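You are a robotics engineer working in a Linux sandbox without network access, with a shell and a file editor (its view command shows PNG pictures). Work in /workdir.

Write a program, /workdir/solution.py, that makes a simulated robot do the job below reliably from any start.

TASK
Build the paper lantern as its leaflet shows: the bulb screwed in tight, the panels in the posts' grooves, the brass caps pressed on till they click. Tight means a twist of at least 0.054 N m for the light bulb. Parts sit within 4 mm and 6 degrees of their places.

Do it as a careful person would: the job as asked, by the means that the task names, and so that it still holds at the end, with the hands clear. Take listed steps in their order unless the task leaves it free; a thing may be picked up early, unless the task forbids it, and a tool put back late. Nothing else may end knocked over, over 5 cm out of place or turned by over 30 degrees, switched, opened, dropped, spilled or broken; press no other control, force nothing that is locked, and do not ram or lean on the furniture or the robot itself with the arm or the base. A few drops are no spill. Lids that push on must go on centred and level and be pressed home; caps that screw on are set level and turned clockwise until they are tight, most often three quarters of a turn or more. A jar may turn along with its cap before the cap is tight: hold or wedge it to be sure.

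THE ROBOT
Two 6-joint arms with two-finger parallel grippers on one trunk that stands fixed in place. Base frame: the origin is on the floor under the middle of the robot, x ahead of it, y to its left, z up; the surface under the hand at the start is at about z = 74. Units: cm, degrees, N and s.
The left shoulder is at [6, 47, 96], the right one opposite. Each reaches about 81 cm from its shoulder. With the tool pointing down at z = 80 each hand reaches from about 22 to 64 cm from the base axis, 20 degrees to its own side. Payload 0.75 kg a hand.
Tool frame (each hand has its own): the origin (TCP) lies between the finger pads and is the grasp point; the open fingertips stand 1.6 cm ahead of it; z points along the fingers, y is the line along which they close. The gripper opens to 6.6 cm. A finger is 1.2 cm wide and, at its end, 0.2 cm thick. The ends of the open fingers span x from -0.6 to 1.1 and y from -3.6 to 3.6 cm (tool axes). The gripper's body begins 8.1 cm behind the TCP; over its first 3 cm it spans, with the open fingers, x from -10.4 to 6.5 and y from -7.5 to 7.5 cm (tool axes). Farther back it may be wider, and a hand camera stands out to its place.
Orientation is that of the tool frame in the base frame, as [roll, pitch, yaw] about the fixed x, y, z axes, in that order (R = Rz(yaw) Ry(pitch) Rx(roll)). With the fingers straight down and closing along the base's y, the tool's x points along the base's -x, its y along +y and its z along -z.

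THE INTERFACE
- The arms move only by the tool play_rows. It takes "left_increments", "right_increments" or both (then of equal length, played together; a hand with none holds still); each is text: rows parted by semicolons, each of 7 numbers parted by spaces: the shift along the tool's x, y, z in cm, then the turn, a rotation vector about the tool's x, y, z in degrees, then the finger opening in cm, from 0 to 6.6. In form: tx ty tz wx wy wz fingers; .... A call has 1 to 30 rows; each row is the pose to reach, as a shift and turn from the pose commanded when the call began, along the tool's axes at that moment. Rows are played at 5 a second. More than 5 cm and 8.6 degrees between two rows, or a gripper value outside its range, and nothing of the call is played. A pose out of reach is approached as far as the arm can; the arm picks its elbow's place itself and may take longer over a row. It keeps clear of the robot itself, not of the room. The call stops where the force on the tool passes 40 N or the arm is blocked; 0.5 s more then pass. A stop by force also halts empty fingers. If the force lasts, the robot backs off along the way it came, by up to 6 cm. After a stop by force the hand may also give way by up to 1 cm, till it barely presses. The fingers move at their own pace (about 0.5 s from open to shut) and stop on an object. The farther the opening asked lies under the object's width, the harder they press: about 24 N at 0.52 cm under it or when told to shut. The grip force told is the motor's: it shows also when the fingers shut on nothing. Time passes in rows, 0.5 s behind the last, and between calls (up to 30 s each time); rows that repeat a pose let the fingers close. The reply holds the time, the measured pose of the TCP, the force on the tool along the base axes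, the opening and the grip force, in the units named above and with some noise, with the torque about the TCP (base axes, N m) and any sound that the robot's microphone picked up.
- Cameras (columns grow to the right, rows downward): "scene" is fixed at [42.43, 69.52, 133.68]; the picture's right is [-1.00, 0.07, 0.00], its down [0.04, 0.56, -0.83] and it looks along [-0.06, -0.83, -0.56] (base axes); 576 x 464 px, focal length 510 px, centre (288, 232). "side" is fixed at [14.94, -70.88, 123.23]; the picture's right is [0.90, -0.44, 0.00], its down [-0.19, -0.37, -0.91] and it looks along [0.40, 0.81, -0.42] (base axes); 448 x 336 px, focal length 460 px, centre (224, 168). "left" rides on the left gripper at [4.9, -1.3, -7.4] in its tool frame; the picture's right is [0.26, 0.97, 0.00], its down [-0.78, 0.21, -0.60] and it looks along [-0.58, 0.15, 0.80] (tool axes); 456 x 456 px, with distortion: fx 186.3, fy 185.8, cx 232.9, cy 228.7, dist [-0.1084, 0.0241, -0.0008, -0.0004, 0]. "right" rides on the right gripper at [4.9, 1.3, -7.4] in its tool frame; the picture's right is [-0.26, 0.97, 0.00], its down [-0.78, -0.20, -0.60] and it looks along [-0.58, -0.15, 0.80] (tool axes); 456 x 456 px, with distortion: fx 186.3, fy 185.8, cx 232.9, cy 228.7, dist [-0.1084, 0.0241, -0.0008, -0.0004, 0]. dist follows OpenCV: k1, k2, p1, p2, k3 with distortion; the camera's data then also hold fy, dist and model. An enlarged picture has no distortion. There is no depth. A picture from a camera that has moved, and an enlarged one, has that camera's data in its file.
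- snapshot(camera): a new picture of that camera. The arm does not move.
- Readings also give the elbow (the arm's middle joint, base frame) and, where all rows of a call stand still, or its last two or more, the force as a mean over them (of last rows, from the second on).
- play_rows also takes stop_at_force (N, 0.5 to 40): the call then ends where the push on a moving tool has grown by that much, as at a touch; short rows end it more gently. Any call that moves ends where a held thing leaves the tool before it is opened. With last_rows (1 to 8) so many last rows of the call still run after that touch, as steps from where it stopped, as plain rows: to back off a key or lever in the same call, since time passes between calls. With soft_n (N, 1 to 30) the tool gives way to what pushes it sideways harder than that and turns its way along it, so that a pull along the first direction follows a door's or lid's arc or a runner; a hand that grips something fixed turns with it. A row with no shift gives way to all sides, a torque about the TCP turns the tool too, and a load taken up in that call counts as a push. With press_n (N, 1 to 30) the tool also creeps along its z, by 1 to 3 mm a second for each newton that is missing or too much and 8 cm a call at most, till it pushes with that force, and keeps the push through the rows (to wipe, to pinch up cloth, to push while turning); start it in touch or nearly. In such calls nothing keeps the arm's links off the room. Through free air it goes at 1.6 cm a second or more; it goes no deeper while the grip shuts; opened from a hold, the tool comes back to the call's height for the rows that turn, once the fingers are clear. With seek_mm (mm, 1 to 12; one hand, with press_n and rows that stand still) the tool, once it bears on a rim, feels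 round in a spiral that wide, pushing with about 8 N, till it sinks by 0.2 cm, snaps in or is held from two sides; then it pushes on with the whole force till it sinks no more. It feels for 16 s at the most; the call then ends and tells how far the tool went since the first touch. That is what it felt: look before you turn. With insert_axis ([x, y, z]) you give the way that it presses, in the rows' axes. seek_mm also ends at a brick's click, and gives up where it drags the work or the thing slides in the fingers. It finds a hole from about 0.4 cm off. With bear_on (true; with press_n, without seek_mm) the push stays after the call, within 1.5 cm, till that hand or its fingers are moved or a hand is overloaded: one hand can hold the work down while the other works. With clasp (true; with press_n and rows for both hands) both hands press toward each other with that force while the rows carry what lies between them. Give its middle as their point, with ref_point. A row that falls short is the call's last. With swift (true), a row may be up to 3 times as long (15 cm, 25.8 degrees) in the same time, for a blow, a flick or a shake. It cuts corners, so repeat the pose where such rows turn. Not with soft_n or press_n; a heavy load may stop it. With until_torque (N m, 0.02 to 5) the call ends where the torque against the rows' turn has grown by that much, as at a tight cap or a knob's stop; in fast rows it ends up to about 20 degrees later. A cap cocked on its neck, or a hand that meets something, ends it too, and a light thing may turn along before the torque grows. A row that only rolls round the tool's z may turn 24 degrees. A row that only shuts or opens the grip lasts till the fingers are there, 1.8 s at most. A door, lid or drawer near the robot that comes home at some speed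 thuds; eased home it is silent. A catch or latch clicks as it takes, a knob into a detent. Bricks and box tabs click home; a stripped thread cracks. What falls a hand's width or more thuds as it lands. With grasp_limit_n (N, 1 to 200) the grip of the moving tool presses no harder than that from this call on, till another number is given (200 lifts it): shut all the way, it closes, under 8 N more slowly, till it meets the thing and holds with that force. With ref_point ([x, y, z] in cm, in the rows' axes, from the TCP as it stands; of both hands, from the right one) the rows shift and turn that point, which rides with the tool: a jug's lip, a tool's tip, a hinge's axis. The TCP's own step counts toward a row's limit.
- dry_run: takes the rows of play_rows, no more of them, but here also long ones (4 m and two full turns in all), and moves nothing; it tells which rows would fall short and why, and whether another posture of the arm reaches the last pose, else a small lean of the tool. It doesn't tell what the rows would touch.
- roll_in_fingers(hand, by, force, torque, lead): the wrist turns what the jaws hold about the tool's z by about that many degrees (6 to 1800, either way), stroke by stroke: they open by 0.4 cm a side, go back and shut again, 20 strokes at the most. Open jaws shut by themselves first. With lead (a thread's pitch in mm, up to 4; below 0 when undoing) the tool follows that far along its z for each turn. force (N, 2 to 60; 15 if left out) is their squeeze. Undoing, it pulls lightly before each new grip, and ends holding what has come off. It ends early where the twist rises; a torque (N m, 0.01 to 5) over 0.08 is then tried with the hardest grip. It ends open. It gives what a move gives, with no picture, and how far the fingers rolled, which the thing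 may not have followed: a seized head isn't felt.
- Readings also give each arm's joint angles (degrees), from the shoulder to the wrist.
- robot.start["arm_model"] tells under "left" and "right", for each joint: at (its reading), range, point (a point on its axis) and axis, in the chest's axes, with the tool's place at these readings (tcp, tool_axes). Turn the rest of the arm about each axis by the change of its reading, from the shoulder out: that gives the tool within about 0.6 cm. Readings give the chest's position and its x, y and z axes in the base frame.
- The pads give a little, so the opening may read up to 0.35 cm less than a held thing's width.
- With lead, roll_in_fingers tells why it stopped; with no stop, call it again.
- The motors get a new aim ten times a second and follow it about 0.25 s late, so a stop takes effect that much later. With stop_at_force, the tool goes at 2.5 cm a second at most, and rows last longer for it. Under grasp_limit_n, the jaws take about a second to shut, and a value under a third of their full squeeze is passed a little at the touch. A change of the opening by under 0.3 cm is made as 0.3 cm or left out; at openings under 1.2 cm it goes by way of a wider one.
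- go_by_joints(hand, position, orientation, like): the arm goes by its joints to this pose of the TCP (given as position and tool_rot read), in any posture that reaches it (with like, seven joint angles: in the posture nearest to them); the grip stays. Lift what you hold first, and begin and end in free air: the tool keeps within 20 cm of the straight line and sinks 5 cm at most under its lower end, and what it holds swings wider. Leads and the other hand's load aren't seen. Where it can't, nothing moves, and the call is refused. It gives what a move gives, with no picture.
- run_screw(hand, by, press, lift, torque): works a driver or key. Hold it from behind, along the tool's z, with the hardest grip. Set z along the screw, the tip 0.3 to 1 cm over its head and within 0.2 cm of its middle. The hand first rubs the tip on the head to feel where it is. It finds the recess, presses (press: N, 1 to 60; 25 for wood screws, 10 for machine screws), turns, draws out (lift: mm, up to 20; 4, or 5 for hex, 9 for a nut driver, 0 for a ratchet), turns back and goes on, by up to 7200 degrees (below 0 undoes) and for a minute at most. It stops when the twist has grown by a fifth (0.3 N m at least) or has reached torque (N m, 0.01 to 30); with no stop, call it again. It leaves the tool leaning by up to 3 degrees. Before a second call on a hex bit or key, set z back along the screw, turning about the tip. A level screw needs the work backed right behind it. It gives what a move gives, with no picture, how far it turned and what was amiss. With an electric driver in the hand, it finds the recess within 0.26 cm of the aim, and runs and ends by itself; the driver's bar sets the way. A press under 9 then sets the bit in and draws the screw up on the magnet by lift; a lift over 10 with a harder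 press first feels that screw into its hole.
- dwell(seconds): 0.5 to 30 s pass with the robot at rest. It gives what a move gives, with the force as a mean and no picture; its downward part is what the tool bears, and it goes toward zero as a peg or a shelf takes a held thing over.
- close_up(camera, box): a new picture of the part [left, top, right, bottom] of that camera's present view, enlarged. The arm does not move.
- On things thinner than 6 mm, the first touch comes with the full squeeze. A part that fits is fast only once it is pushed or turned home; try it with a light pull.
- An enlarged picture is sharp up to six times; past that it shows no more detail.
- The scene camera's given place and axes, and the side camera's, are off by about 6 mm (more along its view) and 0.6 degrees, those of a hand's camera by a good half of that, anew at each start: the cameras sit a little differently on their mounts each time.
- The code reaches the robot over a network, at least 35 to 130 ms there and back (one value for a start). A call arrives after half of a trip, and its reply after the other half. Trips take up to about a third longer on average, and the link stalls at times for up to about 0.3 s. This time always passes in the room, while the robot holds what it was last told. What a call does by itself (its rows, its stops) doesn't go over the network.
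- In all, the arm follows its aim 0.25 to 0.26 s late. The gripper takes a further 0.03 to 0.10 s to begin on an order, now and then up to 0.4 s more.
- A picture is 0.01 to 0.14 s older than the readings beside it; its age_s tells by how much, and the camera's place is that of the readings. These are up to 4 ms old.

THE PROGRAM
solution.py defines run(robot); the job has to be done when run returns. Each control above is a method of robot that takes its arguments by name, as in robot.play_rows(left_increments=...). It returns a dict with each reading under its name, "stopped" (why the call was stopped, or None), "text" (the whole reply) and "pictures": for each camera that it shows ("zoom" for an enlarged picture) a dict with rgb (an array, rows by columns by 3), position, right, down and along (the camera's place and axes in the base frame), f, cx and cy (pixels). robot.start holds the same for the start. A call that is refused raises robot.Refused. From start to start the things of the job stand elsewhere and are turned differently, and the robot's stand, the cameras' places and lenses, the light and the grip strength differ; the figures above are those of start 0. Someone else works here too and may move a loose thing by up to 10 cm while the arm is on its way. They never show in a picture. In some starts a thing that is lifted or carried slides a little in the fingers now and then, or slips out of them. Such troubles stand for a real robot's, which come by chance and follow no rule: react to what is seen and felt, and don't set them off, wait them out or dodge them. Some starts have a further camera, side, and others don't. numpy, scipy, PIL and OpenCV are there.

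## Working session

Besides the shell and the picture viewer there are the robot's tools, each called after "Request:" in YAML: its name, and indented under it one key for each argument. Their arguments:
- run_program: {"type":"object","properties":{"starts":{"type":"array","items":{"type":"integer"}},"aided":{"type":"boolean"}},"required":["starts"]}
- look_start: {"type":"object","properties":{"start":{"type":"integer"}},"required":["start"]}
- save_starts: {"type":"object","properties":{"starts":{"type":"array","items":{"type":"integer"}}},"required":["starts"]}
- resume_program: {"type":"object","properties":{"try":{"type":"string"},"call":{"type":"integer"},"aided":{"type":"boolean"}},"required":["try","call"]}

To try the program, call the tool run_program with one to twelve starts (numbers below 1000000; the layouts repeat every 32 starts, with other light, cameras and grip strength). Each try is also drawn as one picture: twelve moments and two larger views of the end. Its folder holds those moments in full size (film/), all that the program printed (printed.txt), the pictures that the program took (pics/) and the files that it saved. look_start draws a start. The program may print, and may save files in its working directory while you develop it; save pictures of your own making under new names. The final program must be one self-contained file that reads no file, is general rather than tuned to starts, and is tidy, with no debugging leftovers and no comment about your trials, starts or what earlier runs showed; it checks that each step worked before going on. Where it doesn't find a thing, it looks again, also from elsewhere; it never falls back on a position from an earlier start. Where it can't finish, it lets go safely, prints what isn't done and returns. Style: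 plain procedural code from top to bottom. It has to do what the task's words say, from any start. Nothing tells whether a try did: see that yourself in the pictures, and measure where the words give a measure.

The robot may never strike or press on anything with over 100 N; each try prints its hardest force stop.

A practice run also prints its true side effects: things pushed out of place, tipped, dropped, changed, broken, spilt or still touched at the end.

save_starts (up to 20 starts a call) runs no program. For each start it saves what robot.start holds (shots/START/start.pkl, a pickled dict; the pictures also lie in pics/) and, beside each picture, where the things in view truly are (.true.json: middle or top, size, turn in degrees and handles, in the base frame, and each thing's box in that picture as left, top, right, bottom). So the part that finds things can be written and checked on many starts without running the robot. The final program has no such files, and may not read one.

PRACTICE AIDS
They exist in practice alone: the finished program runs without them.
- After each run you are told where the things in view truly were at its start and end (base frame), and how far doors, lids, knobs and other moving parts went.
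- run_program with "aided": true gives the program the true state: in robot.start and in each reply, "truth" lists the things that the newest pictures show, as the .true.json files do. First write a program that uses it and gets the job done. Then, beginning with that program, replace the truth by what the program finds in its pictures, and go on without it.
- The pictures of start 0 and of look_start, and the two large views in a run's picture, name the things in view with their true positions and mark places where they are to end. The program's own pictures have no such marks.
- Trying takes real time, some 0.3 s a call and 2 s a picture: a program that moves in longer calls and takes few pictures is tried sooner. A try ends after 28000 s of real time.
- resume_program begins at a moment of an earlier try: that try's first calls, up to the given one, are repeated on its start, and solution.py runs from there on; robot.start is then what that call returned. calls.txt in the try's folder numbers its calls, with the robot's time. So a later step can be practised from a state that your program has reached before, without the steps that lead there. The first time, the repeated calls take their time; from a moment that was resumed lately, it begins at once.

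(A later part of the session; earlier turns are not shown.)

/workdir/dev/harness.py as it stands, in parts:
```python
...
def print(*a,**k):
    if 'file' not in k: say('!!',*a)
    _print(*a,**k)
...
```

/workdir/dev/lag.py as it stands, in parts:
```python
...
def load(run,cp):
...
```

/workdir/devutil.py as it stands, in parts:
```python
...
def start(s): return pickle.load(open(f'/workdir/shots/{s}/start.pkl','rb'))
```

```bash
cd /workdir && cat src/f_looking.py src/d_estimate.py
```

```text
# ---------------------------------------------------------------- measuring parts in pictures

LEAST_QUALITY = 0.42


def screens(cell, camera, name):
    """The bodies that may hide a part from a camera."""
    bodies = [(pose_of(cell, other), shape_of(other)["boxes"]) for other in parts(cell) if other != name]
    for hand in HANDS:
        links = link_poses(shoulder(cell, hand), joints(cell, hand))
        if camera == hand + " camera":
            bodies += finger_bodies(links[6], cell["arms"][hand]["width"], np.arange(0, 9.1, 0.75))
        else:
            bodies += arm_bodies(hand, links, cell["arms"][hand]["width"])
    return bodies + GROUND + cell["scenery"][:2]


def sighting(cell, camera, name):
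    """A part's pose before a camera, its sensitivity and covariance, and the screens in the part's axes."""
    pose, rows = relation(cell, camera, name)
    back = inverse(pose_of(cell, name))
    return (pose, rows, rows @ cell["doubt"] @ rows.T + PICTURE_DOUBT,
            [(back @ body, boxes) for body, boxes in screens(cell, camera, name)])


def measure(cell, view, name, leeway=None, least_count=0):
    """Improves all estimates by a part's edges in a picture. Gives the match's quality, None if it is hidden.

    Where the match is poor, the part may have moved within the leeway (a covariance).
    """
    pose, rows, spread, hiding = sighting(cell, view["camera"], name)
    shape = PLAIN_POST if name in cell["unread"] else shape_of(name)
    fit = match_shape(view, shape, pose, spread, hiding)
    if fit is None or fit["count"] < least_count:
        return None
    if fit["quality"] < 0.55 and leeway is not None:
        wider = match_shape(view, shape, pose, spread + leeway, hiding)
        if wider and wider["count"] > (220 if name == "base" else 60) and wider["quality"] > max(0.5, fit["quality"] + 0.15):
            loosen(cell, name, leeway)
            fit, spread = wider, spread + leeway
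    if fit["quality"] < LEAST_QUALITY - 0.1 * (name == "racks") or fit["surprise"] > 35:
        return 0.0
    absorb(cell, rows, spread, fit["information"], fit["twist"])
    return fit["quality"]


def slide_doubt(cell, name, shifts, turns_deg):
    """How a held part may move between the pads. One that is held by its ends may also tilt."""
    tilt = 1.2 + 6 * (abs(cell["poses"][name][1, 2]) > 0.7)
    return doubt((shifts, 0.03, shifts), (tilt, turns_deg, tilt), inverse(cell["poses"][name]))


def resting_doubt(name, pose, shifts, turn_deg):
    """How a part may move on the table."""
    middle = shift(*corners_of_shape(shape_of(name), pose).mean(0))
    return doubt((shifts, shifts, 0.02), (0.1, 0.1, turn_deg), inverse(pose) @ middle) + doubt(0.03, 2) * (kind_of(name) in LYING)


def leeway_of(cell, name):
    """How a part may have moved unnoticed."""
    if cell["parents"][name] in HANDS:
        return slide_doubt(cell, name, 0.7, 8)
    if cell["parents"][name] is None:
        return resting_doubt(name, pose_of(cell, name), 0.7, 7)
    return doubt(0.1, 2)


def zoom_box(cell, camera, points):
    """The box of a camera's picture that shows the points, or as many of them as it can."""
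    lens = cell["lenses"][camera]
    pixels = np.clip(to_pixels(lens, apply(inverse(pose_of(cell, camera)), points)), 0, lens["size"])
    low, high = pixels.min(0), pixels.max(0)
    half = lens["size"] / 2 * np.clip(((high - low) / lens["size"]).max(), 1 / 6, 1)
    middle = np.clip((low + high) / 2, half, lens["size"] - half)
    return np.round(np.r_[middle - half, middle + half]).astype(int)


def round_about(points, radius):
    return (np.reshape(points, (-1, 1, 3)) + radius * np.r_[np.eye(3), -np.eye(3)]).reshape(-1, 3)


def corners_of_shape(shape, pose):
    return apply(pose, list(itertools.product(*zip(shape["boxes"].min((0, 1)), shape["boxes"].max((0, 1))))))


def corners_of(cell, name):
    return corners_of_shape(shape_of(name), pose_of(cell, name))


def take_view(cell, camera, points):
    """An enlarged picture of the place where these points are."""
    reply = listen(cell, cell["robot"].close_up(camera=camera.split()[0], box=zoom_box(cell, camera, points).tolist()))
    return make_view(camera, reply["pictures"]["zoom"])


def look(cell, camera, names, points):
    """Measures the parts in one picture of the points. Gives each part's quality."""
    view = take_view(cell, camera, points)
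    return {name: measure(cell, view, name, leeway_of(cell, name)) for name in names}


# ---------------------------------------------------------------- choosing where to look from

def imagine_view(cell, camera, points):
    lens, box = cell["lenses"][camera], zoom_box(cell, camera, points)
    scale = lens["size"][0] / (box[2] - box[0])
    return dict(lens, focal=lens["focal"] * scale, centre=(lens["centre"] - box[:2]) * scale)


def imagine_look(cell, camera, names, points):
    """Lessens the doubts as a picture would. Gives the number of edge samples of each part."""
    view, counts = imagine_view(cell, camera, points), []
    for name in names:
        pose, rows, spread, hiding = sighting(cell, camera, name)
        samples = edge_samples(view, shape_of(name), pose, hiding)
        counts.append(len(samples[0]))
        if counts[-1] >= 30:
            _, normals, motion = sample_motion(view, pose, *samples[:2])
            slopes = (normals[:, None] @ motion)[:, 0]
            absorb(cell, rows, spread, 0.4 * slopes.T @ (slopes / sample_variance(view, pose, samples)[:, None]))
    return counts


def viewpoints(cell, hand, point, distances, margin, keep_off=(), count=40):
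    """Postures, well clear of everything, in which the hand's camera has a point in sight."""
    rng, n = cell["random"], 2500
    mount, base = cell["poses"][hand + " camera"], shoulder(cell, hand)
    azimuth = heading(point - base[:3, 3]) + rng.normal(0, 50 * DEG, n)
    tools = (tool_turn(azimuth, rng.uniform(-25, 60, n) * DEG) @ turn_x(rng.normal(0, 20 * DEG, n))
             @ turn_z(rng.normal(0, 25 * DEG, n)))
    sight = unit(np.c_[rng.uniform(-0.5, 0.5, n), rng.uniform(-0.55, 0.25, n), np.ones(n)])
    target = apply(mount, sight * rng.uniform(*distances, (n, 1)))
    tools[:, :3, 3] = point - (tools[:, :3, :3] @ target[:, :, None])[..., 0]
    qs = posture(base, tools)
    qs = qs[joint_room(qs) > 3 * DEG][:10 * count]
    if len(qs) == 0:
        return qs
    fixed = room(cell, more=other_arm(cell, hand) + list(keep_off))
    return qs[gaps(arm_at(cell, hand, qs), fixed, margin + 0.1) > margin][:count]


def imagine_at(cell, hand, q):
    trial = copy_of(cell)
    set_reading(trial, hand, q - joints(cell, hand) + cell["arms"][hand]["read"])
    return trial


def joint_travel(cell, hand, q):
    return np.linalg.norm((q - joints(cell, hand)) * JOINT_REACH, axis=-1)


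def go_look(cell, hand, q):
    return travel(cell, hand, q, hold=1, opening=6.6)


def calibrate(cell, hand):
    """Looks at the base from very different postures, till the hand's true pose follows from its joints."""
    camera, done = hand + " camera", 0
    for _ in range(14):
        qs = viewpoints(cell, hand, apply(pose_of(cell, "base"), (0, 0, 3)), (20, 42), 5.5 if done < 3 else 4, count=120)
        gains = []
        for q in qs:
            trial = imagine_at(cell, hand, q)
            spread = sighting(trial, camera, "base")[2]
            shown = imagine_look(trial, camera, ["base"], corners_of(cell, "base"))[0]
            gains.append(np.linalg.slogdet(spread)[1] - np.linalg.slogdet(sighting(trial, camera, "base")[2])[1]
                         - 20 * (shown < 400) - joint_travel(cell, hand, q) / (6 if done < 2 else 60))
        if len(qs) and go_look(cell, hand, qs[np.argmax(gains)]):
            check_places(cell, ["base"] * (done < 4))
            border = 1 + 2 * point_doubt(cell, camera, "base", [(0, 0, 0)])
            seen = look(cell, camera, ["base"], round_about(corners_of(cell, "base"), border))["base"]
            done += bool(seen)
            check_places(cell, ["base"] * (not seen))
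        if done == 8:
            return
    insist(done > 4, f"the {hand} hand does not see the base")


def sharpen(cell, name, against, points, tolerance, names, helper=None, keep_off=(), rounds=4):
    """Looks at the named parts till some points of one are known well against another frame.

    The helper is a hand that may go elsewhere to look. Gives each part's best quality, None if it was hidden.
    """
    qualities, used = dict.fromkeys(names), set()
    for done in range(rounds):
        before = point_doubt(cell, against, name, points)
        if qualities[name] is not None and before < tolerance:
            break
        shown = round_about(np.concatenate([corners_of(cell, part) for part in names]), 0.6)
        options = [(camera, None) for camera in cell["lenses"] if camera not in used]
        if helper:
            middle = apply(pose_of(cell, name), points).mean(0)
            options += [(helper + " camera", q) for q in viewpoints(cell, helper, middle, (14, 34), 3, keep_off, 20)]
        worth = []
        for camera, q in options:
            trial = copy_of(cell) if q is None else imagine_at(cell, helper, q)
            count = imagine_look(trial, camera, names, shown)[names.index(name)]
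            gain = np.log(max(before, 0.8 * tolerance) / max(point_doubt(trial, against, name, points), 0.8 * tolerance))
            effort = 0 if q is None else 0.15 + joint_travel(cell, helper, q) / 400
            worth.append(gain + 0.4 * min(count / 150, 1) * (count >= 30 and qualities[name] is None) - effort)
        if not options or (done and max(worth) < 0.05):
            break
        camera, q = options[np.argmax(worth)]
        if q is None or go_look(cell, helper, q):
            used.add(camera)
            for part, quality in look(cell, camera, names, shown).items():
                qualities[part] = quality if qualities[part] is None else max(qualities[part], quality or 0)
    return qualities


# ---------------------------------------------------------------- where things are: one Kalman filter for all
# Each frame (a shoulder, a camera, a part) has a pose on its parent and six places in the covariance.
# A hand's frame follows from its joints: their readings, a fixed offset and a small passing slack.

SLACK = 0.1 * DEG
JOINT_OFFSETS = DEG * np.array([1.2, 1.0, 0.8, 3.5, 1.5, 1.5])
PICTURE_DOUBT = np.diag([0.008 ** 2] * 3 + [(0.04 * DEG) ** 2] * 3)


def doubt(shifts, turns_deg, axes=np.eye(4)):
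    """A covariance of a twist, from standard deviations along and about the given axes."""
    sizes = np.r_[np.ones(3) * shifts, np.ones(3) * turns_deg * DEG]
    return adjoint(axes) @ np.diag(sizes ** 2) @ adjoint(axes).T


def slot(cell, name):
    first = 6 * cell["slots"].setdefault(name, len(cell["slots"]))
    return slice(first, first + 6)


def set_doubt(cell, name, covariance):
    place = slot(cell, name)
    cell["doubt"][place, :] = cell["doubt"][:, place] = 0
    cell["doubt"][place, place] = covariance


def loosen(cell, name, covariance):
    cell["doubt"][slot(cell, name), slot(cell, name)] += covariance


def set_frame(cell, name, pose, covariance, parent=None):
    cell["poses"][name], cell["parents"][name] = pose, parent
    cell["lost"].pop(name, None)
    set_doubt(cell, name, covariance)


def turn_frame(cell, name, angle):
    """Gives a frame new axes, turned about its z."""
    place, carry = slot(cell, name), adjoint(turn_z(-angle))
    cell["poses"][name] = cell["poses"][name] @ turn_z(angle)
    cell["doubt"][place, :] = carry @ cell["doubt"][place, :]
    cell["doubt"][:, place] = cell["doubt"][:, place] @ carry.T


def lose(cell, name):
    """Notes that a part has to be sought. One that has left a hand is put out of the way, under that spot."""
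    if cell["parents"][name] in HANDS:
        set_frame(cell, name, shift(*pose_of(cell, name)[:2, 3], TABLE * (name == "base")), doubt(1, 1))
    elif cell["parents"][name]:
        cell["rested"][name] = cell["poses"][name], cell["parents"][name]
    cell["lost"][name] = np.r_[pose_of(cell, name)[:2, 3], TABLE]


def copy_of(cell):
    """A cell that can be changed without changing this one."""
    return dict(cell, doubt=cell["doubt"].copy(), arms={hand: dict(cell["arms"][hand]) for hand in HANDS},
                **{key: dict(cell[key]) for key in ("poses", "parents", "slots", "angles", "lost", "unread")})


def parts(cell, *kinds):
    return [name for name in cell["poses"] if kind_of(name) in (kinds or SHAPES)]


def joints(cell, hand):
    return cell["arms"][hand]["read"] + cell["angles"][hand + " offsets"] + cell["angles"][hand + " slack"]


def shoulder(cell, hand):
    return cell["poses"][hand + " shoulder"]


def pose_of(cell, name):
    if name is None:
        return np.eye(4)
    if name in HANDS:
        return forward(shoulder(cell, name), joints(cell, name))
    return pose_of(cell, cell["parents"][name]) @ cell["poses"][name]


def sensitivity(cell, name):
    """How the frame moves, as a twist in the base frame, with each entry of the filter."""
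    if name is None:
        return np.zeros((6, len(cell["doubt"])))
    if name in HANDS:
        result = sensitivity(cell, name + " shoulder")
        twists = joint_twists(link_poses(shoulder(cell, name), joints(cell, name)))
        result[:, slot(cell, name + " offsets")] = result[:, slot(cell, name + " slack")] = twists
        return result
    result = sensitivity(cell, cell["parents"][name])
    result[:, slot(cell, name)] += adjoint(pose_of(cell, name))
    return result


def relation(cell, seen_from, name):
    """The pose of one frame in the axes of another, and its sensitivity as a twist in its own axes."""
    pose = pose_of(cell, name)
    rows = adjoint(inverse(pose)) @ (sensitivity(cell, name) - sensitivity(cell, seen_from))
    return inverse(pose_of(cell, seen_from)) @ pose, rows


def point_doubt(cell, seen_from, name, points):
    """The largest standard deviation of any of the points on one frame against another frame."""
    rows = relation(cell, seen_from, name)[1]
    spread = rows @ cell["doubt"] @ rows.T
    levers = [adjoint(shift(*-np.array(point, float)))[:3] for point in points]
    return np.sqrt(max(np.linalg.eigvalsh(lever @ spread @ lever.T)[-1] for lever in levers))


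def absorb(cell, rows, spread, information, twist=np.zeros(6)):
    """Takes in what was learned about a relation: its likeliest twist, and the information gained on it."""
    gain = cell["doubt"] @ rows.T @ np.linalg.inv(spread)
    cell["doubt"] -= gain @ (spread - np.linalg.inv(np.linalg.inv(spread) + information)) @ gain.T
    step = gain @ twist
    cell["doubt"] = (cell["doubt"] + cell["doubt"].T) / 2 + np.diag((0.04 * step) ** 2)
    if twist.any():
        for name in cell["poses"]:
            cell["poses"][name] = cell["poses"][name] @ from_twist(step[slot(cell, name)])
        for name in cell["angles"]:
            cell["angles"][name] = cell["angles"][name] + step[slot(cell, name)]


def set_reading(cell, hand, read):
    """New joint readings. The farther a joint has turned, the less is known of its slack."""
    arm, place = cell["arms"][hand], slot(cell, hand + " slack")
    kept = np.exp(-np.abs(read - arm["read"]) / (15 * DEG))
    arm["read"] = read
    cell["angles"][hand + " slack"] = cell["angles"][hand + " slack"] * kept
    cell["doubt"][place, :] *= kept[:, None]
    cell["doubt"][:, place] *= kept
    loosen(cell, hand + " slack", np.diag((1 - kept ** 2) * SLACK ** 2))


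def read_pose(reply, hand):
    roll, pitch, yaw = np.array(reply[hand + "_tool_rot"]) * DEG
    return shift(*reply[hand + "_position"]) @ turn_z(yaw) @ turn_y(pitch) @ turn_x(roll)


def listen(cell, reply):
    """Counts the caps that have snapped on and not popped off again."""
    heard = " ".join(line for line in reply["text"].splitlines() if line.startswith("heard"))
    cell["snaps"] += heard.count("snap") + heard.count("click") - heard.count("pop")
    return reply


def note(cell, reply):
    """Takes the readings from a reply of the robot."""
    for hand in HANDS:
        set_reading(cell, hand, posture(SHOULDER[hand], read_pose(reply, hand)))
        cell["arms"][hand].update(width=reply[hand + "_width"], force=np.array(reply[hand + "_force"]))
    return listen(cell, reply)


def given_pose(picture):
    pose = shift(*picture["position"])
    left, _, right = np.linalg.svd(np.c_[picture["right"], picture["down"], picture["along"]])
    pose[:3, :3] = left @ right
    return pose


def make_view(camera, picture):
    return {"camera": camera, "rgb": picture["rgb"], "dist": picture.get("dist"),
            "focal": np.array([picture["f"], picture.get("fy", picture["f"])]),
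            "centre": np.array([picture["cx"], picture["cy"]]) - 0.5, "size": np.array(picture["rgb"].shape[1::-1])}


def start_cell(robot):
    cell = {"robot": robot, "doubt": np.zeros((216, 216)), "slots": {}, "poses": {}, "parents": {}, "angles": {},
            "arms": {}, "lenses": {}, "scenery": [], "ceiling": [], "reserved": [], "lost": {},
            "unread": {}, "tried": [], "rested": {}, "fitted": {}, "snaps": 0, "random": np.random.default_rng(1)}
    for hand in HANDS:
        read = posture(SHOULDER[hand], read_pose(robot.start, hand))
        cell["arms"][hand] = {"read": read, "aim": read, "opening": 6.6, "holds": None, "lift": 0}
        set_frame(cell, hand + " shoulder", SHOULDER[hand], doubt(0.45, 0.6))
        for name, sizes in ((" offsets", JOINT_OFFSETS), (" slack", np.full(6, SLACK))):
            cell["angles"][hand + name] = np.zeros(6)
            set_doubt(cell, hand + name, np.diag(sizes ** 2))
    for name, picture in robot.start["pictures"].items():
        camera = name + " camera"
        cell["lenses"][camera] = make_view(camera, picture)
        if name in HANDS:
            mount = inverse(read_pose(robot.start, name)) @ given_pose(picture)
            set_frame(cell, camera, mount, doubt((0.35, 0.35, 0.6), 0.35), name)
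        else:
            set_frame(cell, camera, given_pose(picture), doubt((0.6, 0.6, 1.3), 0.6))
    note(cell, robot.start)
    return cell
```

```bash
cd /workdir && cat src/g_finding.py
```

```text
# ---------------------------------------------------------------- finding the parts: by colour, then by edges

KIT = ["base", "bulb", "frame"] + [f"{kind} {k}" for kind in ("post", "panel", "cap") for k in (1, 2, 3, 4)]
DARK, ORANGE, BRASS, PALE, WHITE = range(5)
LEAST_MERIT = {"racks": 0.72, "base": 0.8, "frame": 0.8, "bulb": 0.8, "post": 0.8, "cap": 0.92}
LOOKALIKES = {"racks": ["racks"], "base": ["frame"], "frame": ["base"], "bulb": ["base", "panel"], "cap": ["cap"],
              "post": ["post", "panel"]}
LYING = {"cap": shift(-1.35, 0, 0.85) @ turn_y(90 * DEG), "bulb": shift(-3.6, 0, 0.8) @ turn_y(79 * DEG)}


def grid_points(xs, ys, zs):
    return np.stack(combinations(xs, ys, zs), 1).astype(float)


def rim_points(x, y, z):
    points = grid_points(np.linspace(-x, x, 5), np.linspace(-y, y, 5), [z])
    return points[(np.abs(points[:, 0]) == x) | (np.abs(points[:, 1]) == y)]


def all_round(count, period=2 * np.pi):
    return np.arange(count) * period / count


def colour_pattern(kind):
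    """How a part may rest on the table, and probes (points, colour, weight) that tell it by its colours.

    The very first point is one that must show its colour.
    """
    if kind == "base":
        return turn_z(all_round(9, np.pi / 2)), [
            (grid_points([0, -0.8, 0.8], [0, -0.8, 0.8], [4]), PALE, 0.4), (rim_points(6.4, 6.4, 1.6), DARK, 0.7),
            (rim_points(8.8, 8.8, 1.2), DARK, -0.4)]
    if kind == "frame":
        return turn_z(all_round(18, np.pi)), [
            (grid_points([0, -2.5, 2.5], [0], [4]), DARK, 0.3), (rim_points(5.9, 5.9, 0.6), DARK, 0.8),
            (rim_points(7.8, 7.8, 0.5), DARK, -0.4), (grid_points([-2, 2], [-2.4, 0, 2.4], [0]), DARK, -0.25)]
    if kind == "racks":
        slots = [12, 16, 20, 24]
        return turn_z(np.arange(-6, 7, 2) * DEG), [
            (grid_points([0], [2.6, -2.6, 7.8, -7.8], [12, 3, 6, 9, 15, 16.8]), ORANGE, 0.7),
            (grid_points([0], [2.6, -2.6, 7.8, -7.8], [0.5, 18.6]), ORANGE, -0.1),
            (grid_points([-2.4, 0, 2.4], [-10.4, -5.2, 0, 5.2, 10.4], [6, 14]), ORANGE, -0.3),
            (np.r_[grid_points(slots, [2.2, 4.5, 6.8], [13.5]), grid_points(slots, [-0.1, 9.1], [4, 8, 12])], ORANGE, 0.6),
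            (grid_points([10, 18, 26], [-1.8, 10.8], [6, 15]), ORANGE, -0.2)]
    if kind == "post":
        return np.r_[turn_z(all_round(60)) @ shift(-8, 0, 0.8) @ turn_y(90 * DEG), turn_z(all_round(6, np.pi / 2))], [
            (grid_points([0], [0], [8, 0.5, 3, 5.5, 10.5, 13, 15, 16.8]), ORANGE, 1.1),
            (np.r_[grid_points([0], [-2, 2], [1, 5, 10, 15]), grid_points([0], [0], [-1.5])], ORANGE, -0.6)]
    if kind == "bulb":
        return turn_z(all_round(24)) @ LYING[kind], [
            (np.r_[grid_points([0], [0], [3.6, 2.3, 6.6]), grid_points([0], [-1.1, 1.1], [3.6, 5.6])], WHITE, 1.0),
            (np.r_[grid_points([0], [-2.7, 2.7], [2, 5.5]), grid_points([0], [0], [-1, 8.8])], WHITE, -0.6),
            (grid_points([0], [-1.3, 1.3], [0.4]), WHITE, -0.2)]
    return np.r_[turn_z(all_round(24)) @ LYING[kind], [np.eye(4)]], [
        (np.r_[grid_points([0], [0], [1.35, 0.4, 2.3]), grid_points([0], [-0.55, 0.55], [0.25, 1, 1.85])], BRASS, 1.1),
        (np.r_[grid_points([0], [-1.5, 1.5], [0.3, 1.3, 2.3]), grid_points([0], [0], [-0.9, 3.5])], BRASS, -0.6)]


def colour_layers(rgb):
    """Redness, yellowness and brightness, which shade changes little."""
    logs = np.log(cv2.GaussianBlur(rgb, (0, 0), 0.7).astype(np.float32) + 10)
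    return np.array([logs[..., 0] - logs[..., 1], logs[..., 1] - logs[..., 2], logs.mean(2)])


def colour_maps(view):
    """For each colour of the kit, how much each pixel has it. They are judged against the wood of the table."""
    layers = colour_layers(view["rgb"])
    wood = (np.abs(layers[0] - 0.15) < 0.09) & (np.abs(layers[1] - 0.25) < 0.11) & (layers[2] > 4)
    table = np.median(layers[:, wood], axis=1) if wood.mean() > 0.03 else np.array([0.15, 0.25, 4.8])
    red, yellow, bright = layers - table[:, None, None]

    def over(value, softness):
        return np.clip(0.5 + value / softness, 0, 1)

    pale = over(-0.045 - red, 0.05) * over(-0.04 - yellow, 0.07)
    return np.array([
        over(1.1 * red - yellow - 0.1, 0.06) * over(red + 0.125, 0.04) * over(0.07 - yellow, 0.1) * over(0.3 - bright, 0.4),
        over(red - 0.11, 0.07) * over(1.5 * red + 0.08 - yellow, 0.1) * over(yellow, 0.1),
        over(yellow - 1.5 * red - 0.15, 0.12) * over(yellow - 0.14, 0.1),
        pale * over(bright + 0.45, 0.3), pale * over(bright - 0.12, 0.25)])


def covered(cell, view, bodies):
    """Which pixels of an enlarged picture show one of the bodies."""
    pixels = grid_points(np.arange(1, view["size"][0], 3), np.arange(1, view["size"][1], 3), [1])
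    ends = np.c_[(pixels[:, :2] - view["centre"]) / view["focal"], pixels[:, 2]] * 300
    hit = np.zeros(len(ends), bool)
    for body, boxes in bodies:
        camera = inverse(body) @ pose_of(cell, view["camera"])
        hit |= blocked(apply(camera, ends), camera[:3, 3], boxes)
    coarse = hit.reshape(len(range(1, view["size"][0], 3)), -1).T.astype(np.uint8)
    return cv2.resize(coarse, view["size"].tolist(), interpolation=cv2.INTER_NEAREST) > 0


def unexplained_colours(cell, view, kind):
    """The picture's colour maps without the known things that look like a kind of part."""
    known = [(pose_of(cell, name), shape_of(name)["boxes"]) for name in parts(cell, *LOOKALIKES[kind])
             if name not in cell["lost"]]
    known = grown(known, 0.45) + grown(cell["scenery"][:2], 1.5) * (kind != "cap")
    return colour_maps(view) * ~covered(cell, view, known + [(pose, boxes[:1]) for pose, boxes in cell["scenery"][2:]] * (kind == "cap"))


def colour_at(cell, view, colour_map, points):
    """How much of a colour the picture shows at points of the room; nothing where they lie outside it."""
    seen = apply(inverse(pose_of(cell, view["camera"])), points)
    pixels = np.clip(to_pixels(view, seen) + 0.5, 0, view["size"] - 1).astype(int)
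    return colour_map[pixels[..., 1], pixels[..., 0]] * inside_picture(view, seen, 0)


def colour_score(cell, view, maps, probes, poses):
    return sum(weight * colour_at(cell, view, maps[colour], apply(poses, points)).mean(-1)
               for points, colour, weight in probes)


def colour_guesses(cell, view, maps, kind, places):
    """Poses of a part at the places on the table, with how well each suits the picture's colours; best first."""
    rests, probes = colour_pattern(kind)
    middles = np.unique(apply(rests, probes[0][0][0]).round(), axis=0)
    places = places[colour_at(cell, view, maps[probes[0][1]], places[:, None] + middles).max(1) > 0.3]
    scores = np.array([colour_score(cell, view, maps, probes, shift(*places.T) @ rest) for rest in rests])
    rest, place = np.unravel_index(np.argsort(-scores.ravel())[:6000], scores.shape)
    return shift(*places[place].T) @ rests[rest], scores[rest, place], places[place]


def enter_part(cell, camera, name, pose):
    """Enters a part about where a camera shows it."""
    if name == "base" and name in cell["poses"]:
        pose = max(pose @ turn_z(all_round(4)), key=lambda turned: turned[:3, 0] @ cell["poses"][name][:3, 0])
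    corners = corners_of_shape(shape_of(name), pose)
    axes, error = inverse(pose) @ shift(*corners.mean(0)), min(0.3 + 0.05 * np.ptp(corners, axis=0).max(), 1.2)
    set_frame(cell, name, pose, doubt((8, 8, 0.02), (0.1, 0.1, 40), axes) + doubt(0.03, 2) * (kind_of(name) in LYING))
    rows = relation(cell, camera, name)[1]
    near = doubt((error, error, 50), (200, 200, 2 if name == "racks" else 9), axes)
    absorb(cell, rows, rows @ cell["doubt"] @ rows.T + PICTURE_DOUBT, np.linalg.inv(near))
    if kind_of(name) == "post":
        cell["unread"][name] = np.zeros(2)


def fill_racks(cell):
    for name, place in SLOTS.items():
        loose = doubt((0.15, 0.08, 0.03), (2, 0.15, 0.7)) if "panel" in name else doubt((0.08, 0.08, 0.03), (0.5, 0.5, 2))
        set_frame(cell, name, place, loose, "racks")
    cell["unread"] = {post: np.zeros(2) for post in parts(cell, "post")}


def examine(cell, camera, name, guess, spot):
    """Takes a close picture of a guess, and enters the part if both its edges and its colours are there."""
    kind, corners = kind_of(name), corners_of_shape(shape_of(name), guess)
    view = take_view(cell, camera, round_about(np.r_[corners, corners + 15 * Z * (name == "racks")], 1.8))
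    maps, probes = unexplained_colours(cell, view, kind), colour_pattern(kind)[1]
    steps = np.arange(-2, 2.1, 0.2) * (1.7 if name == "racks" else 1)
    places = grid_points(spot[0] + steps, spot[1] + steps, [TABLE])
    poses, scores, _ = colour_guesses(cell, view, maps, kind, places)
    poses, best, best_merit = poses[scores > max(0.3, scores.max(initial=0) - 0.4)], None, LEAST_MERIT[kind]
    for _ in range(12):
        if len(poses) == 0:
            break
        trial = copy_of(cell)
        enter_part(trial, camera, name, poses[0])
        quality = measure(trial, view, name, least_count=36) or 0
        merit = quality + 0.5 * colour_score(trial, view, maps, probes, pose_of(trial, name))
        middle = corners_of(trial, name).mean(0)[None] * (1, 1, 0) + TABLE * Z
        if quality and merit > best_merit and free_places(trial, middle, 0.3, [name, *cell["lost"]], False)[0]:
            best, best_merit = trial, merit
        poses = poses[np.trace(poses[:, :3, :3] @ poses[0, :3, :3].T, axis1=1, axis2=2) < 1 + 2 * np.cos(20 * DEG)]
    if best and name == "racks":
        set_frame(cell, name, best["poses"][name], doubt((0.3, 0.3, 0.03), (0.1, 0.1, 1)))
    elif best:
        cell.update(best, arms=cell["arms"])
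    return best is not None


def free_places(cell, places, radius, without, scenery=True):
    """Which places on the table have no known thing within a radius."""
    poses, halves = box_list(GROUND[1:] + cell["scenery"] * scenery + loose_bodies(cell, without))
    local = ((places[:, None, None] + 1.2 * Z - poses[:, None, :3, 3]) @ poses[:, :3, :3])[:, :, 0]
    return np.linalg.norm(np.maximum(np.abs(local) - halves, 0), axis=2).min(1) > radius


def search_view(cell, camera, missing, places):
    """Looks for the missing parts in one camera's picture of these places. Gives those that are still missing."""
    view = take_view(cell, camera, places)
    missing = list(missing)
    for kind in dict.fromkeys(kind_of(name) for name in missing):
        poses, scores, spots = colour_guesses(cell, view, unexplained_colours(cell, view, kind), kind,
                                              places[free_places(cell, places, 0.5, missing)])
        left, misses = scores > 0.42, 0
        while left.any() and misses < 3 and kind in map(kind_of, missing):
            best, name = np.argmax(left), next(name for name in missing if kind_of(name) == kind)
            if examine(cell, camera, name, poses[best], spots[best]):
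                missing.remove(name)
            else:
                misses += 1
            left &= np.linalg.norm(spots - spots[best], axis=1) > (2.4 if kind == "cap" else 5)
    return missing


def in_sight(cell, camera, points, name=None):
    """Which points, of the room or within a part, a camera sees, and not from too far."""
    pose = pose_of(cell, camera)
    seen = apply(inverse(pose), points)
    lens = cell["lenses"][camera]
    sighted = inside_picture(lens, seen, 20) & (np.linalg.norm(seen, axis=1) < lens["focal"][0] / 3.6)
    for body, boxes in screens(cell, camera, name):
        sighted &= ~blocked(apply(inverse(body), points), apply(inverse(body), pose[:3, 3]), boxes)
    return sighted


def bench(cell):
    """The places on the table where a part of the kit may be."""
    if "racks" in cell["poses"]:
        return apply(pose_of(cell, "racks"), grid_points(np.arange(-9, 42, 0.5), np.arange(-49, 28, 0.5), [0]))
    return grid_points(np.arange(23, 72, 0.5), np.arange(-62, 48, 0.5), [TABLE])


def fixed_cameras(cell):
    return [camera for camera in cell["lenses"] if camera.split()[0] not in HANDS]


def free_hands(cell):
    return [hand for hand in HANDS if not cell["arms"][hand]["holds"]]


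def nearest_free_hand(cell, name):
    middle = pose_of(cell, name)[:3, 3]
    return min(free_hands(cell), key=lambda hand: np.linalg.norm(pose_of(cell, hand)[:3, 3] - middle))


def find_parts(cell, missing, near=None, rounds=10):
    """Searches the table, or its part near a point, for parts. Gives those that were not found."""
    places = bench(cell)
    places = places if near is None else places[np.linalg.norm(places - near, axis=1) < 16]
    samples = cell["random"].permutation(places)[::20]
    samples = samples[free_places(cell, samples, 1, missing)] + Z
    unseen = np.ones(len(samples))
    cameras = fixed_cameras(cell) if near is None else sorted(cell["lenses"], key=lambda camera: np.linalg.norm(
        pose_of(cell, camera)[:3, 3] - near) / cell["lenses"][camera]["focal"][0])
    for turn in range((len(cameras) + rounds) * (len(samples) > 0)):
        if not missing:
            break
        if turn < len(cameras):
            camera = cameras[turn]
        else:
            target = samples[cell["random"].choice(len(samples), p=unseen / unseen.sum())]
            options = [(hand, q) for hand in free_hands(cell) for q in viewpoints(cell, hand, target, (28, 48), 4, count=20)]
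            if not options:
                continue
            hand, q = max(options, key=lambda option: unseen @ in_sight(
                imagine_at(cell, *option), option[0] + " camera", samples))
            if not go_look(cell, hand, q):
                continue
            camera = hand + " camera"
        sighted = in_sight(cell, camera, samples)
        if sighted.any():
            unseen[sighted] *= 0.15 if turn >= len(cameras) else 0.5
            missing = search_view(cell, camera, missing, places[cKDTree(samples[sighted]).query(places)[0] < 5])
    return missing


def locate_racks(cell):
    """Looks at the row of posts from its side, which tells best where the racks are, and enters what stands in them."""
    rack = pose_of(cell, "racks")
    fronts = apply(rack, grid_points([-1.5], [-10, -5, 0, 5, 10], [3, 10, 19]))

    def worth(option):
        trial, camera = imagine_at(cell, *option), option[0] + " camera"
        sight = unit(fronts.mean(0) - pose_of(trial, camera)[:3, 3])
        return in_sight(trial, camera, fronts).mean() + 0.5 * sight @ rack[:3, 0] - joint_travel(cell, *option) / 600

    options = [(hand, q) for hand in HANDS for q in viewpoints(cell, hand, fronts.mean(0), (26, 42), 4.5)]
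    hand, q = max(options, key=worth, default=(None, None))
    insist(hand and go_look(cell, hand, q), "no free way")
    trial = dict(copy_of(cell), scenery=[])
    for name in ["racks", *SLOTS]:
        del trial["poses"][name]
    insist(examine(trial, hand + " camera", "racks", rack, rack[:3, 3]), "the racks are not seen")
    fill_racks(trial)
    set_scenery(trial)
    shown = round_about(np.concatenate([corners_of(trial, name) for name in SLOTS]), 1)
    seen = look(trial, hand + " camera", list(SLOTS), shown)
    insist(sum((seen[post] or 0) > 0.55 for post in parts(trial, "post")) >= 3, "the posts are not seen")
    cell.update(trial, arms=cell["arms"])


def check_cameras(cell):
    """Learns where the fixed cameras really are. One that does not show the base as expected is given up."""
    racks = round_about(np.concatenate([corners_of(cell, name) for name in SLOTS]), 1)
    for camera in fixed_cameras(cell):
        if look(cell, camera, ["base"], round_about(corners_of(cell, "base"), 2.5))["base"]:
            look(cell, camera, list(SLOTS), racks)
        elif point_doubt(cell, camera, "base", [(0, 0, 0)]) > 0.5 and len(fixed_cameras(cell)) > 1:
            del cell["lenses"][camera]


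def is_at(cell, name, pose, parent):
    """Looks whether a lost part is at this pose on a parent, and enters it there if so."""
    lost = {key: cell[key][name] for key in ("poses", "parents", "lost")}
    set_frame(cell, name, pose, doubt(0.15, 2), parent)
    points = shape_of(name)["boxes"][0]
    for helper in (None, nearest_free_hand(cell, name)):
        if (sharpen(cell, name, parent, points, 0.05, [name], helper, rounds=2)[name] or 0) > 0.6:
            return True
        set_frame(cell, name, pose, doubt(0.15, 2), parent)
    for key, value in lost.items():
        cell[key][name] = value
    return False


def find_turned(cell):
    """Looks whether the base is still about where it was, but turned, and enters it so if it is."""
    inner = apply(pose_of(cell, "base"), rim_points(6, 6, BASE_TOP + 0.2))
    for camera in sorted(cell["lenses"], key=lambda camera: -in_sight(cell, camera, inner, "base").mean())[:2]:
        view, trials = take_view(cell, camera, round_about(corners_of(cell, "base"), 3.5)), []
        for angle in np.arange(-45, 31, 15) * DEG:
            trial = copy_of(cell)
            turn_frame(trial, "base", angle)
            loosen(trial, "base", doubt((0.4, 0.4, 0.02), (0.1, 0.1, 6)))
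            trials.append((measure(trial, view, "base", least_count=220) or 0, trial))
        quality, trial = max(trials, key=lambda option: option[0])
        if quality > 0.52:
            cell.update(trial, arms=cell["arms"])
            cell["lost"].pop("base", None)
            return True
    return False


def locate_lost(cell):
    """Seeks each lost part where it last rested, near where it was lost, and then anywhere."""
    for name, spot in list(cell["lost"].items()):
        if not (find_turned(cell) if name == "base" else name in cell["rested"] and is_at(cell, name, *cell["rested"][name])):
            insist(kind_of(name) in LOOKALIKES and not (find_parts(cell, [name], spot, 5) and find_parts(cell, [name])),
                   f"{name} is not found")
        if name in cell["unread"]:
            read_grooves(cell)


def check_places(cell, names):
    """Looks with the fixed cameras whether parts are still where they were, and seeks those that are not."""
    for name in names:
        points, quality = round_about(corners_of(cell, name), 1.5), None
        inner = (corners_of(cell, name) + corners_of(cell, name).mean(0)) / 2
        for camera in fixed_cameras(cell):
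            if not quality and in_sight(cell, camera, inner, name).mean() > 0.7:
                quality = look(cell, camera, [name], points)[name]
        if quality == 0:
            lose(cell, name)
    locate_lost(cell)


def set_scenery(cell):
    """Keeps the arms off what is no part of the job: the leaflets behind the kit and the other kits beside it."""
    if "racks" not in cell["poses"]:
        cell["scenery"], cell["ceiling"] = [], [(np.eye(4), np.array([((22, -90, 70), (90, 90, 93)),
                                                                       ((66, -90, 70), (90, 90, 108))], float))]
        return
    rack = pose_of(cell, "racks")
    leaning = np.array([((0, 0, 0), (12, 100, 34))], float)
    cell["scenery"] = [(rack @ shift(33.7, -25, 0) @ turn_y(28 * DEG), leaning),
                       (rack @ shift(28.5, -149, 0) @ turn_y(28 * DEG), leaning),
                       (rack, np.array([((-1, -110, 0), (20, -43.2, 8.6)), ((-2, -110, 0), (20.7, -42.7, 1.7)),
                                        ((-9, -110, 0), (-1, -53, 5)), ((-1.8, -36.6, 0), (2.7, -32.5, 2)),
                                        ((2.5, 15.2, 0), (26, 38, 5.5)), ((-9, 32, 0), (34, 90, 12))], float))]
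    cell["ceiling"] = []


# ---------------------------------------------------------------- which way the posts' grooves face
# Of two opposite sides of a post, just one is grooved. So each side that is seen tells about one axis.

def sides_in_view(cell, view, name):
    """For each side of a post, rows of three pixels: on its middle line and on the strips beside a groove there."""
    pose, _, _, hiding = sighting(cell, view["camera"], name)
    sides = []
    for turn in turn_z(all_round(4)):
        side = pose @ turn
        points = edge_samples(view, GROOVE_LINE, side, [(turn.T @ body, boxes) for body, boxes in grown(hiding, 0.4)])[0]
        eye = inverse(side)[:3, 3]
        width = 0.6 * np.cos(heading(eye)) * view["focal"][0] / np.linalg.norm(eye - 9 * Z)
        points = points[np.full(len(points), width > 4 and abs(heading(eye)) < 55 * DEG)]
        sides.append(to_pixels(view, apply(side, points[:, None] + np.outer((0, -0.55, 0.55), Y))))
    return sides


def note_grooves(cell, view, name):
    """Adds a picture's evidence on a post's grooves; with enough of it, turns the post's axes to face them."""
    signs, red = cell["unread"][name].copy(), np.log(cv2.GaussianBlur(view["rgb"], (0, 0), 0.7)[..., 0] + 10.0)
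    for k, pixels in enumerate(sides_in_view(cell, view, name)):
        if len(pixels):
            columns, rows = np.clip(pixels + 0.5, 0, view["size"] - 1).astype(int).T
            darker = np.median((red[rows[1:], columns[1:]] - red[rows[0], columns[0]]).min(0))
            signs[k % 2] += np.clip((darker - 0.22) / 0.18, -1, 1) * min(len(pixels) / 25, 1) * (1 if k < 2 else -1)
    cell["unread"][name] = signs
    if np.abs(signs).min() > 0.7:
        turn_frame(cell, name, heading(np.sign(signs)) - np.pi / 4)
        del cell["unread"][name]


def read_grooves(cell):
    for _ in range(8):
        posts = list(cell["unread"])
        if not posts:
            return
        shown = round_about(np.concatenate([corners_of(cell, post) for post in posts]), 0.5)
        options = [(hand, q) for hand in free_hands(cell) for q in viewpoints(cell, hand, shown.mean(0), (16, 36), 3, count=25)]
        worth = []
        for hand, q in options:
            trial = imagine_at(cell, hand, q)
            view = imagine_view(trial, hand + " camera", shown)
            news = [min(len(pixels) / 30, 1) for post in posts for k, pixels in enumerate(sides_in_view(trial, view, post))
                    if abs(cell["unread"][post][k % 2]) <= 0.7]
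            worth.append(sum(news) - joint_travel(cell, hand, q) / 200)
        hand, q = options[np.argmax(worth)] if options else (None, None)
        if hand and go_look(cell, hand, q):
            view = take_view(cell, hand + " camera", shown)
            for post in [post for post in posts if measure(cell, view, post, leeway_of(cell, post))]:
                note_grooves(cell, view, post)
    insist(not cell["unread"], "the grooves of the posts are not seen")
```

```bash
cd /workdir && cat dev/s_full.py dev/lib.py dev/e13.py; cat lg; sed -n 1,60p src/a_geometry.py | head -5; grep -n "joint_room" -A6 src/a_geometry.py | head -30; grep -n "JOINT_" src/a_geometry.py
```

```text
_survey=survey
def survey(cell):
    try: _survey(cell)
    finally:
        if 'base' in cell['poses'] and 'racks' in cell['poses']: compare(cell)
    checkpoint(cell,'surveyed')
import inspect
def caller(n=2): return sys._getframe(n).f_code.co_name
_push=push
def push(c,h,s,*a,**k):
    r=_push(c,h,s,*a,**k)
    if caller()=='bear_on_cap': say('  press tips mm',((apply(pose_of(c,h),TIPS)-apply(s[-1][0],TIPS))*10).round(1),apply(pose_of(c,h),TIPS),'F',s[-1][1],'read',c['arms'][h]['force'],'w',c['arms'][h]['width'],r[h+'_grasp_force'])
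    return r
traced('roll_wrist',None,lambda r,c,h,a,**k:('%.0f'%(a/DEG),'tq',r[h+'_ft_torque'][2],'w',r[h+'_width'],'g',r[h+'_grasp_force'],'Fz',r[h+'_force'][2],'z',r[h+'_position'][2]))
traced('turn_bulb',lambda c,h,s:('bulb z %.2f'%c['poses']['bulb'][2,3],'base',brief(pose_of(c,'base'))),lambda r,*a:(r,))
traced('watch_base',None,lambda r,c,h:(r and round(r,2),brief(pose_of(c,'base'))))
traced('find_turned',None,lambda r,c:(r,))
traced('is_at',None,lambda r,c,*a,**k:(a[0],r))
traced('pressing_pose',None,lambda r,c,n:(r[0],'opening',r[2],'x',r[1][:3,0],'y',r[1][:3,1],'z',r[1][:3,2]))
traced('cap_gap',None,lambda r,c,n:(n,'gap mm %.2f'%(10*r),'sd %.3f'%point_doubt(c,'frame',n,[(0,0,0)]),'snaps',c['snaps']))
traced('keep_site',lambda c,s:('site',brief(s),'base',brief(pose_of(c,'base'))))
traced('regrip',lambda c,h,g,p:(h,brief(p),lean_of(p@inverse(c['poses'][held(c,h)])),'->',lean_of(p@GRIPS[kind_of(held(c,h))]['taken'][g])))
run=guarded(run)
import sys,glob,pickle,time,json,os
sys.path.insert(0,'/workdir')
for _f in sorted(glob.glob('/workdir/src/*.py')): exec(compile(open(_f).read(),_f,'exec'))
exec(open('/workdir/dev/tools.py').read())
from devutil import truth,start
exec(open('/workdir/dev/s_full.py').read())
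def go(robot):
    cell=restore(robot,'/workdir/runs/032_start33/cp_0278.pkl');cell['snaps']=0;cell.setdefault('tried',[])
    for kind in ('post','panel'):
        name,k=next_pair(cell,kind)
        goals=seat(cell,GOALS[kind][k])
        score,hand,grip,goal=best_move(cell,name,goals,drop_costs(goals),RISE[kind])
        G=GRIPS[kind];taking=ease_of_taking(cell,hand,name)
        ch=inverse(G['taken'][grip])@G['taken']
        ang=np.arccos(np.clip(ch[:,2,2],-1,1))/DEG
        other=np.argmax(np.where((ch[:,1,1]>.9)&(np.linalg.norm(ch[:,:3,3],axis=1)<1.6)&(ang>25),taking,-np.inf))
        say('planned',grip,'other',other,ang[other],taking[other])
        pick_up(cell,hand,name,other)
        t=time.process_time();r=best_regrip(cell,name,goals);say('best_regrip',r[:3],time.process_time()-t)
        regrip(cell,hand,*r[2:])
        say('after',rel(cell,name,pose_of(cell,hand)@inverse(G['held'][r[2]])))
        persist(cell,fit_next,kind)
    park(cell)
run=guarded(go)
#!/bin/bash
# lg RUN [see] : the log of a run, without the ordinary sightings
for f in /workdir/runs/$1*/log.txt; do echo "== $f"; if [ -n "$2" ]; then cat $f; else awk '!/   see /||/REJECTED|WIDER/' $f; fi | sed 's/np.float64//g' | cut -c1-230; done
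"""Builds the paper lantern: bulb, posts, panels, top frame, caps.

Lengths are in cm and angles in radians unless a name says otherwise. Poses are 4 x 4 matrices, or
stacks of them; a twist is a shift followed by a rotation vector. All that is known about the arms,
the cameras and the parts is kept in one dict, the cell.
177:def joint_room(q):
178-    """How far the joint that is nearest to the end of its range is from that end."""
179-    return np.minimum(q - JOINT_RANGE[0], JOINT_RANGE[1] - q).min(-1)
135:JOINT_SIGN = {"left": np.array([-1, 1, 1, -1, 1, -1]), "right": np.ones(6)}
136:JOINT_RANGE = DEG * np.array([[-150, -80, 23, -150, 11, -172], [150, 70.5, 168, 150, 124, 172]])
179:    return np.minimum(q - JOINT_RANGE[0], JOINT_RANGE[1] - q).min(-1)
```

```bash
cd /workdir && sed -n 125,179p src/a_geometry.py; python3 - <<'E'
import pickle
s=pickle.load(open('shots/0/start.pkl','rb'))
for h in ('left','right'):
    m=s['arm_model'][h]
    print(h,m['range'] if isinstance(m,dict) and 'range' in m else [ (j['range']) for j in m['joints']])
E
ls runs/034_start68 | head -20; grep -n "out of reach" runs/034_start*/calls.txt | head; grep -c . runs/034_start68/calls.txt
```

```text
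def between(start, end, parts):
    """Poses on the straight way from one pose to another."""
    twist = to_twist(inverse(start) @ end)
    return np.array([start @ from_twist(twist * part) for part in parts])


# ---------------------------------------------------------------- the arms' joints

SHOULDER = {"left": shift(6, 47, 96), "right": shift(6, -47, 96)}
JOINT_SIGN = {"left": np.array([-1, 1, 1, -1, 1, -1]), "right": np.ones(6)}
JOINT_RANGE = DEG * np.array([[-150, -80, 23, -150, 11, -172], [150, 70.5, 168, 150, 124, 172]])
ELBOW, FOREARM, HAND_LENGTH = np.array([5.955, 0, 30.0]), 30.0, 19.975


def link_poses(shoulder, q):
    """The frames of the six joints, then that of the tool."""
    waist = shoulder @ turn_z(q[..., 0])
    upper = waist @ turn_y(q[..., 1])
    elbow = upper @ shift(*ELBOW) @ turn_y(q[..., 2])
    fore = elbow @ shift(0, 0, FOREARM) @ turn_z(q[..., 3])
    wrist = fore @ turn_y(q[..., 4])
    roll = wrist @ turn_z(q[..., 5])
    return waist, upper, elbow, fore, wrist, roll, roll @ shift(0, 0, HAND_LENGTH)


def forward(shoulder, q):
    return link_poses(shoulder, q)[6]


def joint_twists(links):
    """Columns: the twist of each joint in the base frame."""
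    axes = np.array([link[:3, k] for link, k in zip(links, (2, 1, 1, 2, 1, 2))])
    points = np.array([link[:3, 3] for link in links[:6]])
    return np.c_[np.cross(points, axes), axes].T


def posture(shoulder, pose):
    """The joint angles for a tool pose, elbow up and wrist bent forward. Out of reach, the arm is straight."""
    pose = inverse(shoulder) @ pose
    wrist = pose[..., :3, 3] - HAND_LENGTH * pose[..., :3, 2]
    upper, crook = np.linalg.norm(ELBOW), np.arctan2(ELBOW[0], ELBOW[2])
    cosine = np.clip(((wrist ** 2).sum(-1) - upper ** 2 - FOREARM ** 2) / (2 * upper * FOREARM), -1, 1)
    bend = np.arccos(cosine)
    waist = heading(wrist)
    pitch = (np.arctan2(np.hypot(wrist[..., 0], wrist[..., 1]), wrist[..., 2])
             - np.arctan2(FOREARM * np.sin(bend), upper + FOREARM * cosine))
    rot = turn_y(-pitch - bend) @ turn_z(-waist) @ pose
    return np.stack([waist, pitch - crook, bend + crook, np.arctan2(rot[..., 1, 2], rot[..., 0, 2]),
                     np.arccos(np.clip(rot[..., 2, 2], -1, 1)), np.arctan2(rot[..., 2, 1], -rot[..., 2, 0])], -1)


def joint_room(q):
    """How far the joint that is nearest to the end of its range is from that end."""
    return np.minimum(q - JOINT_RANGE[0], JOINT_RANGE[1] - q).min(-1)
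left [[-175.0, 175.0], [-104.0, 70.0], [0.0, 0.0], [2.0, 178.0], [-175.0, 175.0], [-105.0, 126.0], [-175.0, 175.0]]
right [[-175.0, 175.0], [-104.0, 70.0], [0.0, 0.0], [2.0, 178.0], [-175.0, 175.0], [-105.0, 126.0], [-175.0, 175.0]]
calls.pkl
calls.txt
cp_0076.pkl
cp_0091.pkl
cp_0130.pkl
cp_0238.pkl
cp_0259.pkl
cp_0281.pkl
cp_0302.pkl
cp_0327.pkl
cp_0352.pkl
cp_0378.pkl
cp_0403.pkl
cp_0429.pkl
cp_0452.pkl
cp_0470.pkl
cp_0489.pkl
cp_0506.pkl
cp_0520.pkl
cp_0536.pkl
770
```

```bash
cd /workdir && cat dev/tools.py | cut -c1-260 | head -150
```

```text
import pickle,time,json,glob,os
from PIL import Image
np.set_printoptions(precision=2,suppress=True,linewidth=200)
KIND={'lantern base':'base','lantern top frame':'frame','lantern post':'post','paper panel':'panel','brass post cap':'cap','light bulb':'bulb'}
def truepose(t):
    n=t['name'];x,y,z=t['centre'];a=t['yaw']*DEG
    if 'bulb' in n: return shift(x,y,z)@turn_z(a+np.pi)@turn_y(t['tilt']*DEG)@shift(0,0,-t['size'][2]/2)
    if 'cap' in n: return shift(x,y,z)@turn_z(a)@turn_y(t['tilt']*DEG)@shift(0,0,-t['size'][2]/2)
    return flat_pose(x,y,a,z-t['size'][2]/2)
def true_parts(tru):
    out={};cnt={}
    for t in sorted(tru,key=lambda t:(t['name'],t['centre'])):
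        k=KIND.get(t['name'])
        if k:
            cnt[k]=cnt.get(k,0)+1;out[k if k in('base','frame','bulb') else '%s %d'%(k,cnt[k])]=truepose(t)
    return out
def put_truth(cell,tru):
    P=true_parts(tru)
    for n,T in P.items():
        k=kind_of(n);set_frame(cell,n,T,{'panel':doubt((.05,.3,.03),(2,.2,.5)),'cap':doubt(.06,1),'bulb':doubt(.2,2),'post':doubt((.05,.05,.03),(.3,.3,1))}.get(k,doubt((.05,.05,.01),(.05,.05,.5))))
    p=P['post 1'][:3,3];set_frame(cell,'racks',flat_pose(p[0],p[1]+7.8,0),doubt(.05,.1))
    if 'set_scenery' in globals(): set_scenery(cell)
def loadpic(f):
    p=json.load(open(f[:-4]+'.json'));p['rgb']=np.array(Image.open(f).convert('RGB'));return p
def draw(view,items,scale=1):
    im=cv2.resize(view['rgb'],None,fx=scale,fy=scale,interpolation=cv2.INTER_CUBIC)
    for pose,fit in items:
        px=(to_pixels(view,apply(pose,fit['samples'][0]))+0.5)*scale-0.5
        for p,a in zip(px,fit['agree']): cv2.circle(im,tuple(np.round(p*8).astype(int)),6,(0,255,0) if a>0.4 else (255,0,0),-1,cv2.LINE_AA,3)
    return im
def drawboxes(im,view,cam,bodies,col=(0,255,255),scale=1):
    for pose,boxes in bodies:
        for lo,hi in boxes:
            for l in prism(np.array([hi[:2],(lo[0],hi[1]),lo[:2],(hi[0],lo[1])]),lo[2],hi[2]):
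                P=apply(inverse(cam)@pose,np.linspace(l[0],l[1],6))
                if (P[:,2]>1).all(): cv2.polylines(im,[np.round(((to_pixels(view,P)+.5)*scale-.5)*8).astype(np.int32)],False,col,1,cv2.LINE_AA,3)
    return im
def grid(ims,cols,out='/tmp/m.png',size=None):
    if size: ims=[cv2.resize(i,None,fx=size/max(i.shape[:2]),fy=size/max(i.shape[:2]),interpolation=cv2.INTER_AREA) for i in ims]
    h=max(i.shape[0] for i in ims);w=max(i.shape[1] for i in ims);W=np.zeros((h*((len(ims)+cols-1)//cols),w*cols,3),np.uint8)
    for k,i in enumerate(ims): W[k//cols*h:k//cols*h+i.shape[0],k%cols*w:k%cols*w+i.shape[1]]=i
    Image.fromarray(W).save(out)
class Fake:
    Refused=ValueError
    def __init__(s,st): s.start=st
def loadview(run,n):
    c,v=pickle.load(open(glob.glob(f'/workdir/runs/{run}*/views/%04d.pkl'%n)[0],'rb'));P=np.zeros((216,216));k=len(c['doubt']);P[:k,:k]=c['doubt'];c['doubt']=P;return c,v
def rect(v,pose,o,ex,ey,W,H,s=40):
    u,w=np.meshgrid(np.arange(W*s)/s,np.arange(H*s)/s);P=np.array(o)+u[...,None]*np.array(ex)+w[...,None]*np.array(ey)
    px=to_pixels(v,apply(pose,P.reshape(-1,3))).reshape(P.shape[:2]+(2,)).astype(np.float32)
    im=cv2.remap(v['rgb'],px[...,0],px[...,1],cv2.INTER_CUBIC)
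    for k in range(W): cv2.line(im,(k*s,0),(k*s,8),(0,255,255))
    for k in range(H): cv2.line(im,(0,k*s),(8,k*s),(0,255,255))
    return im
```

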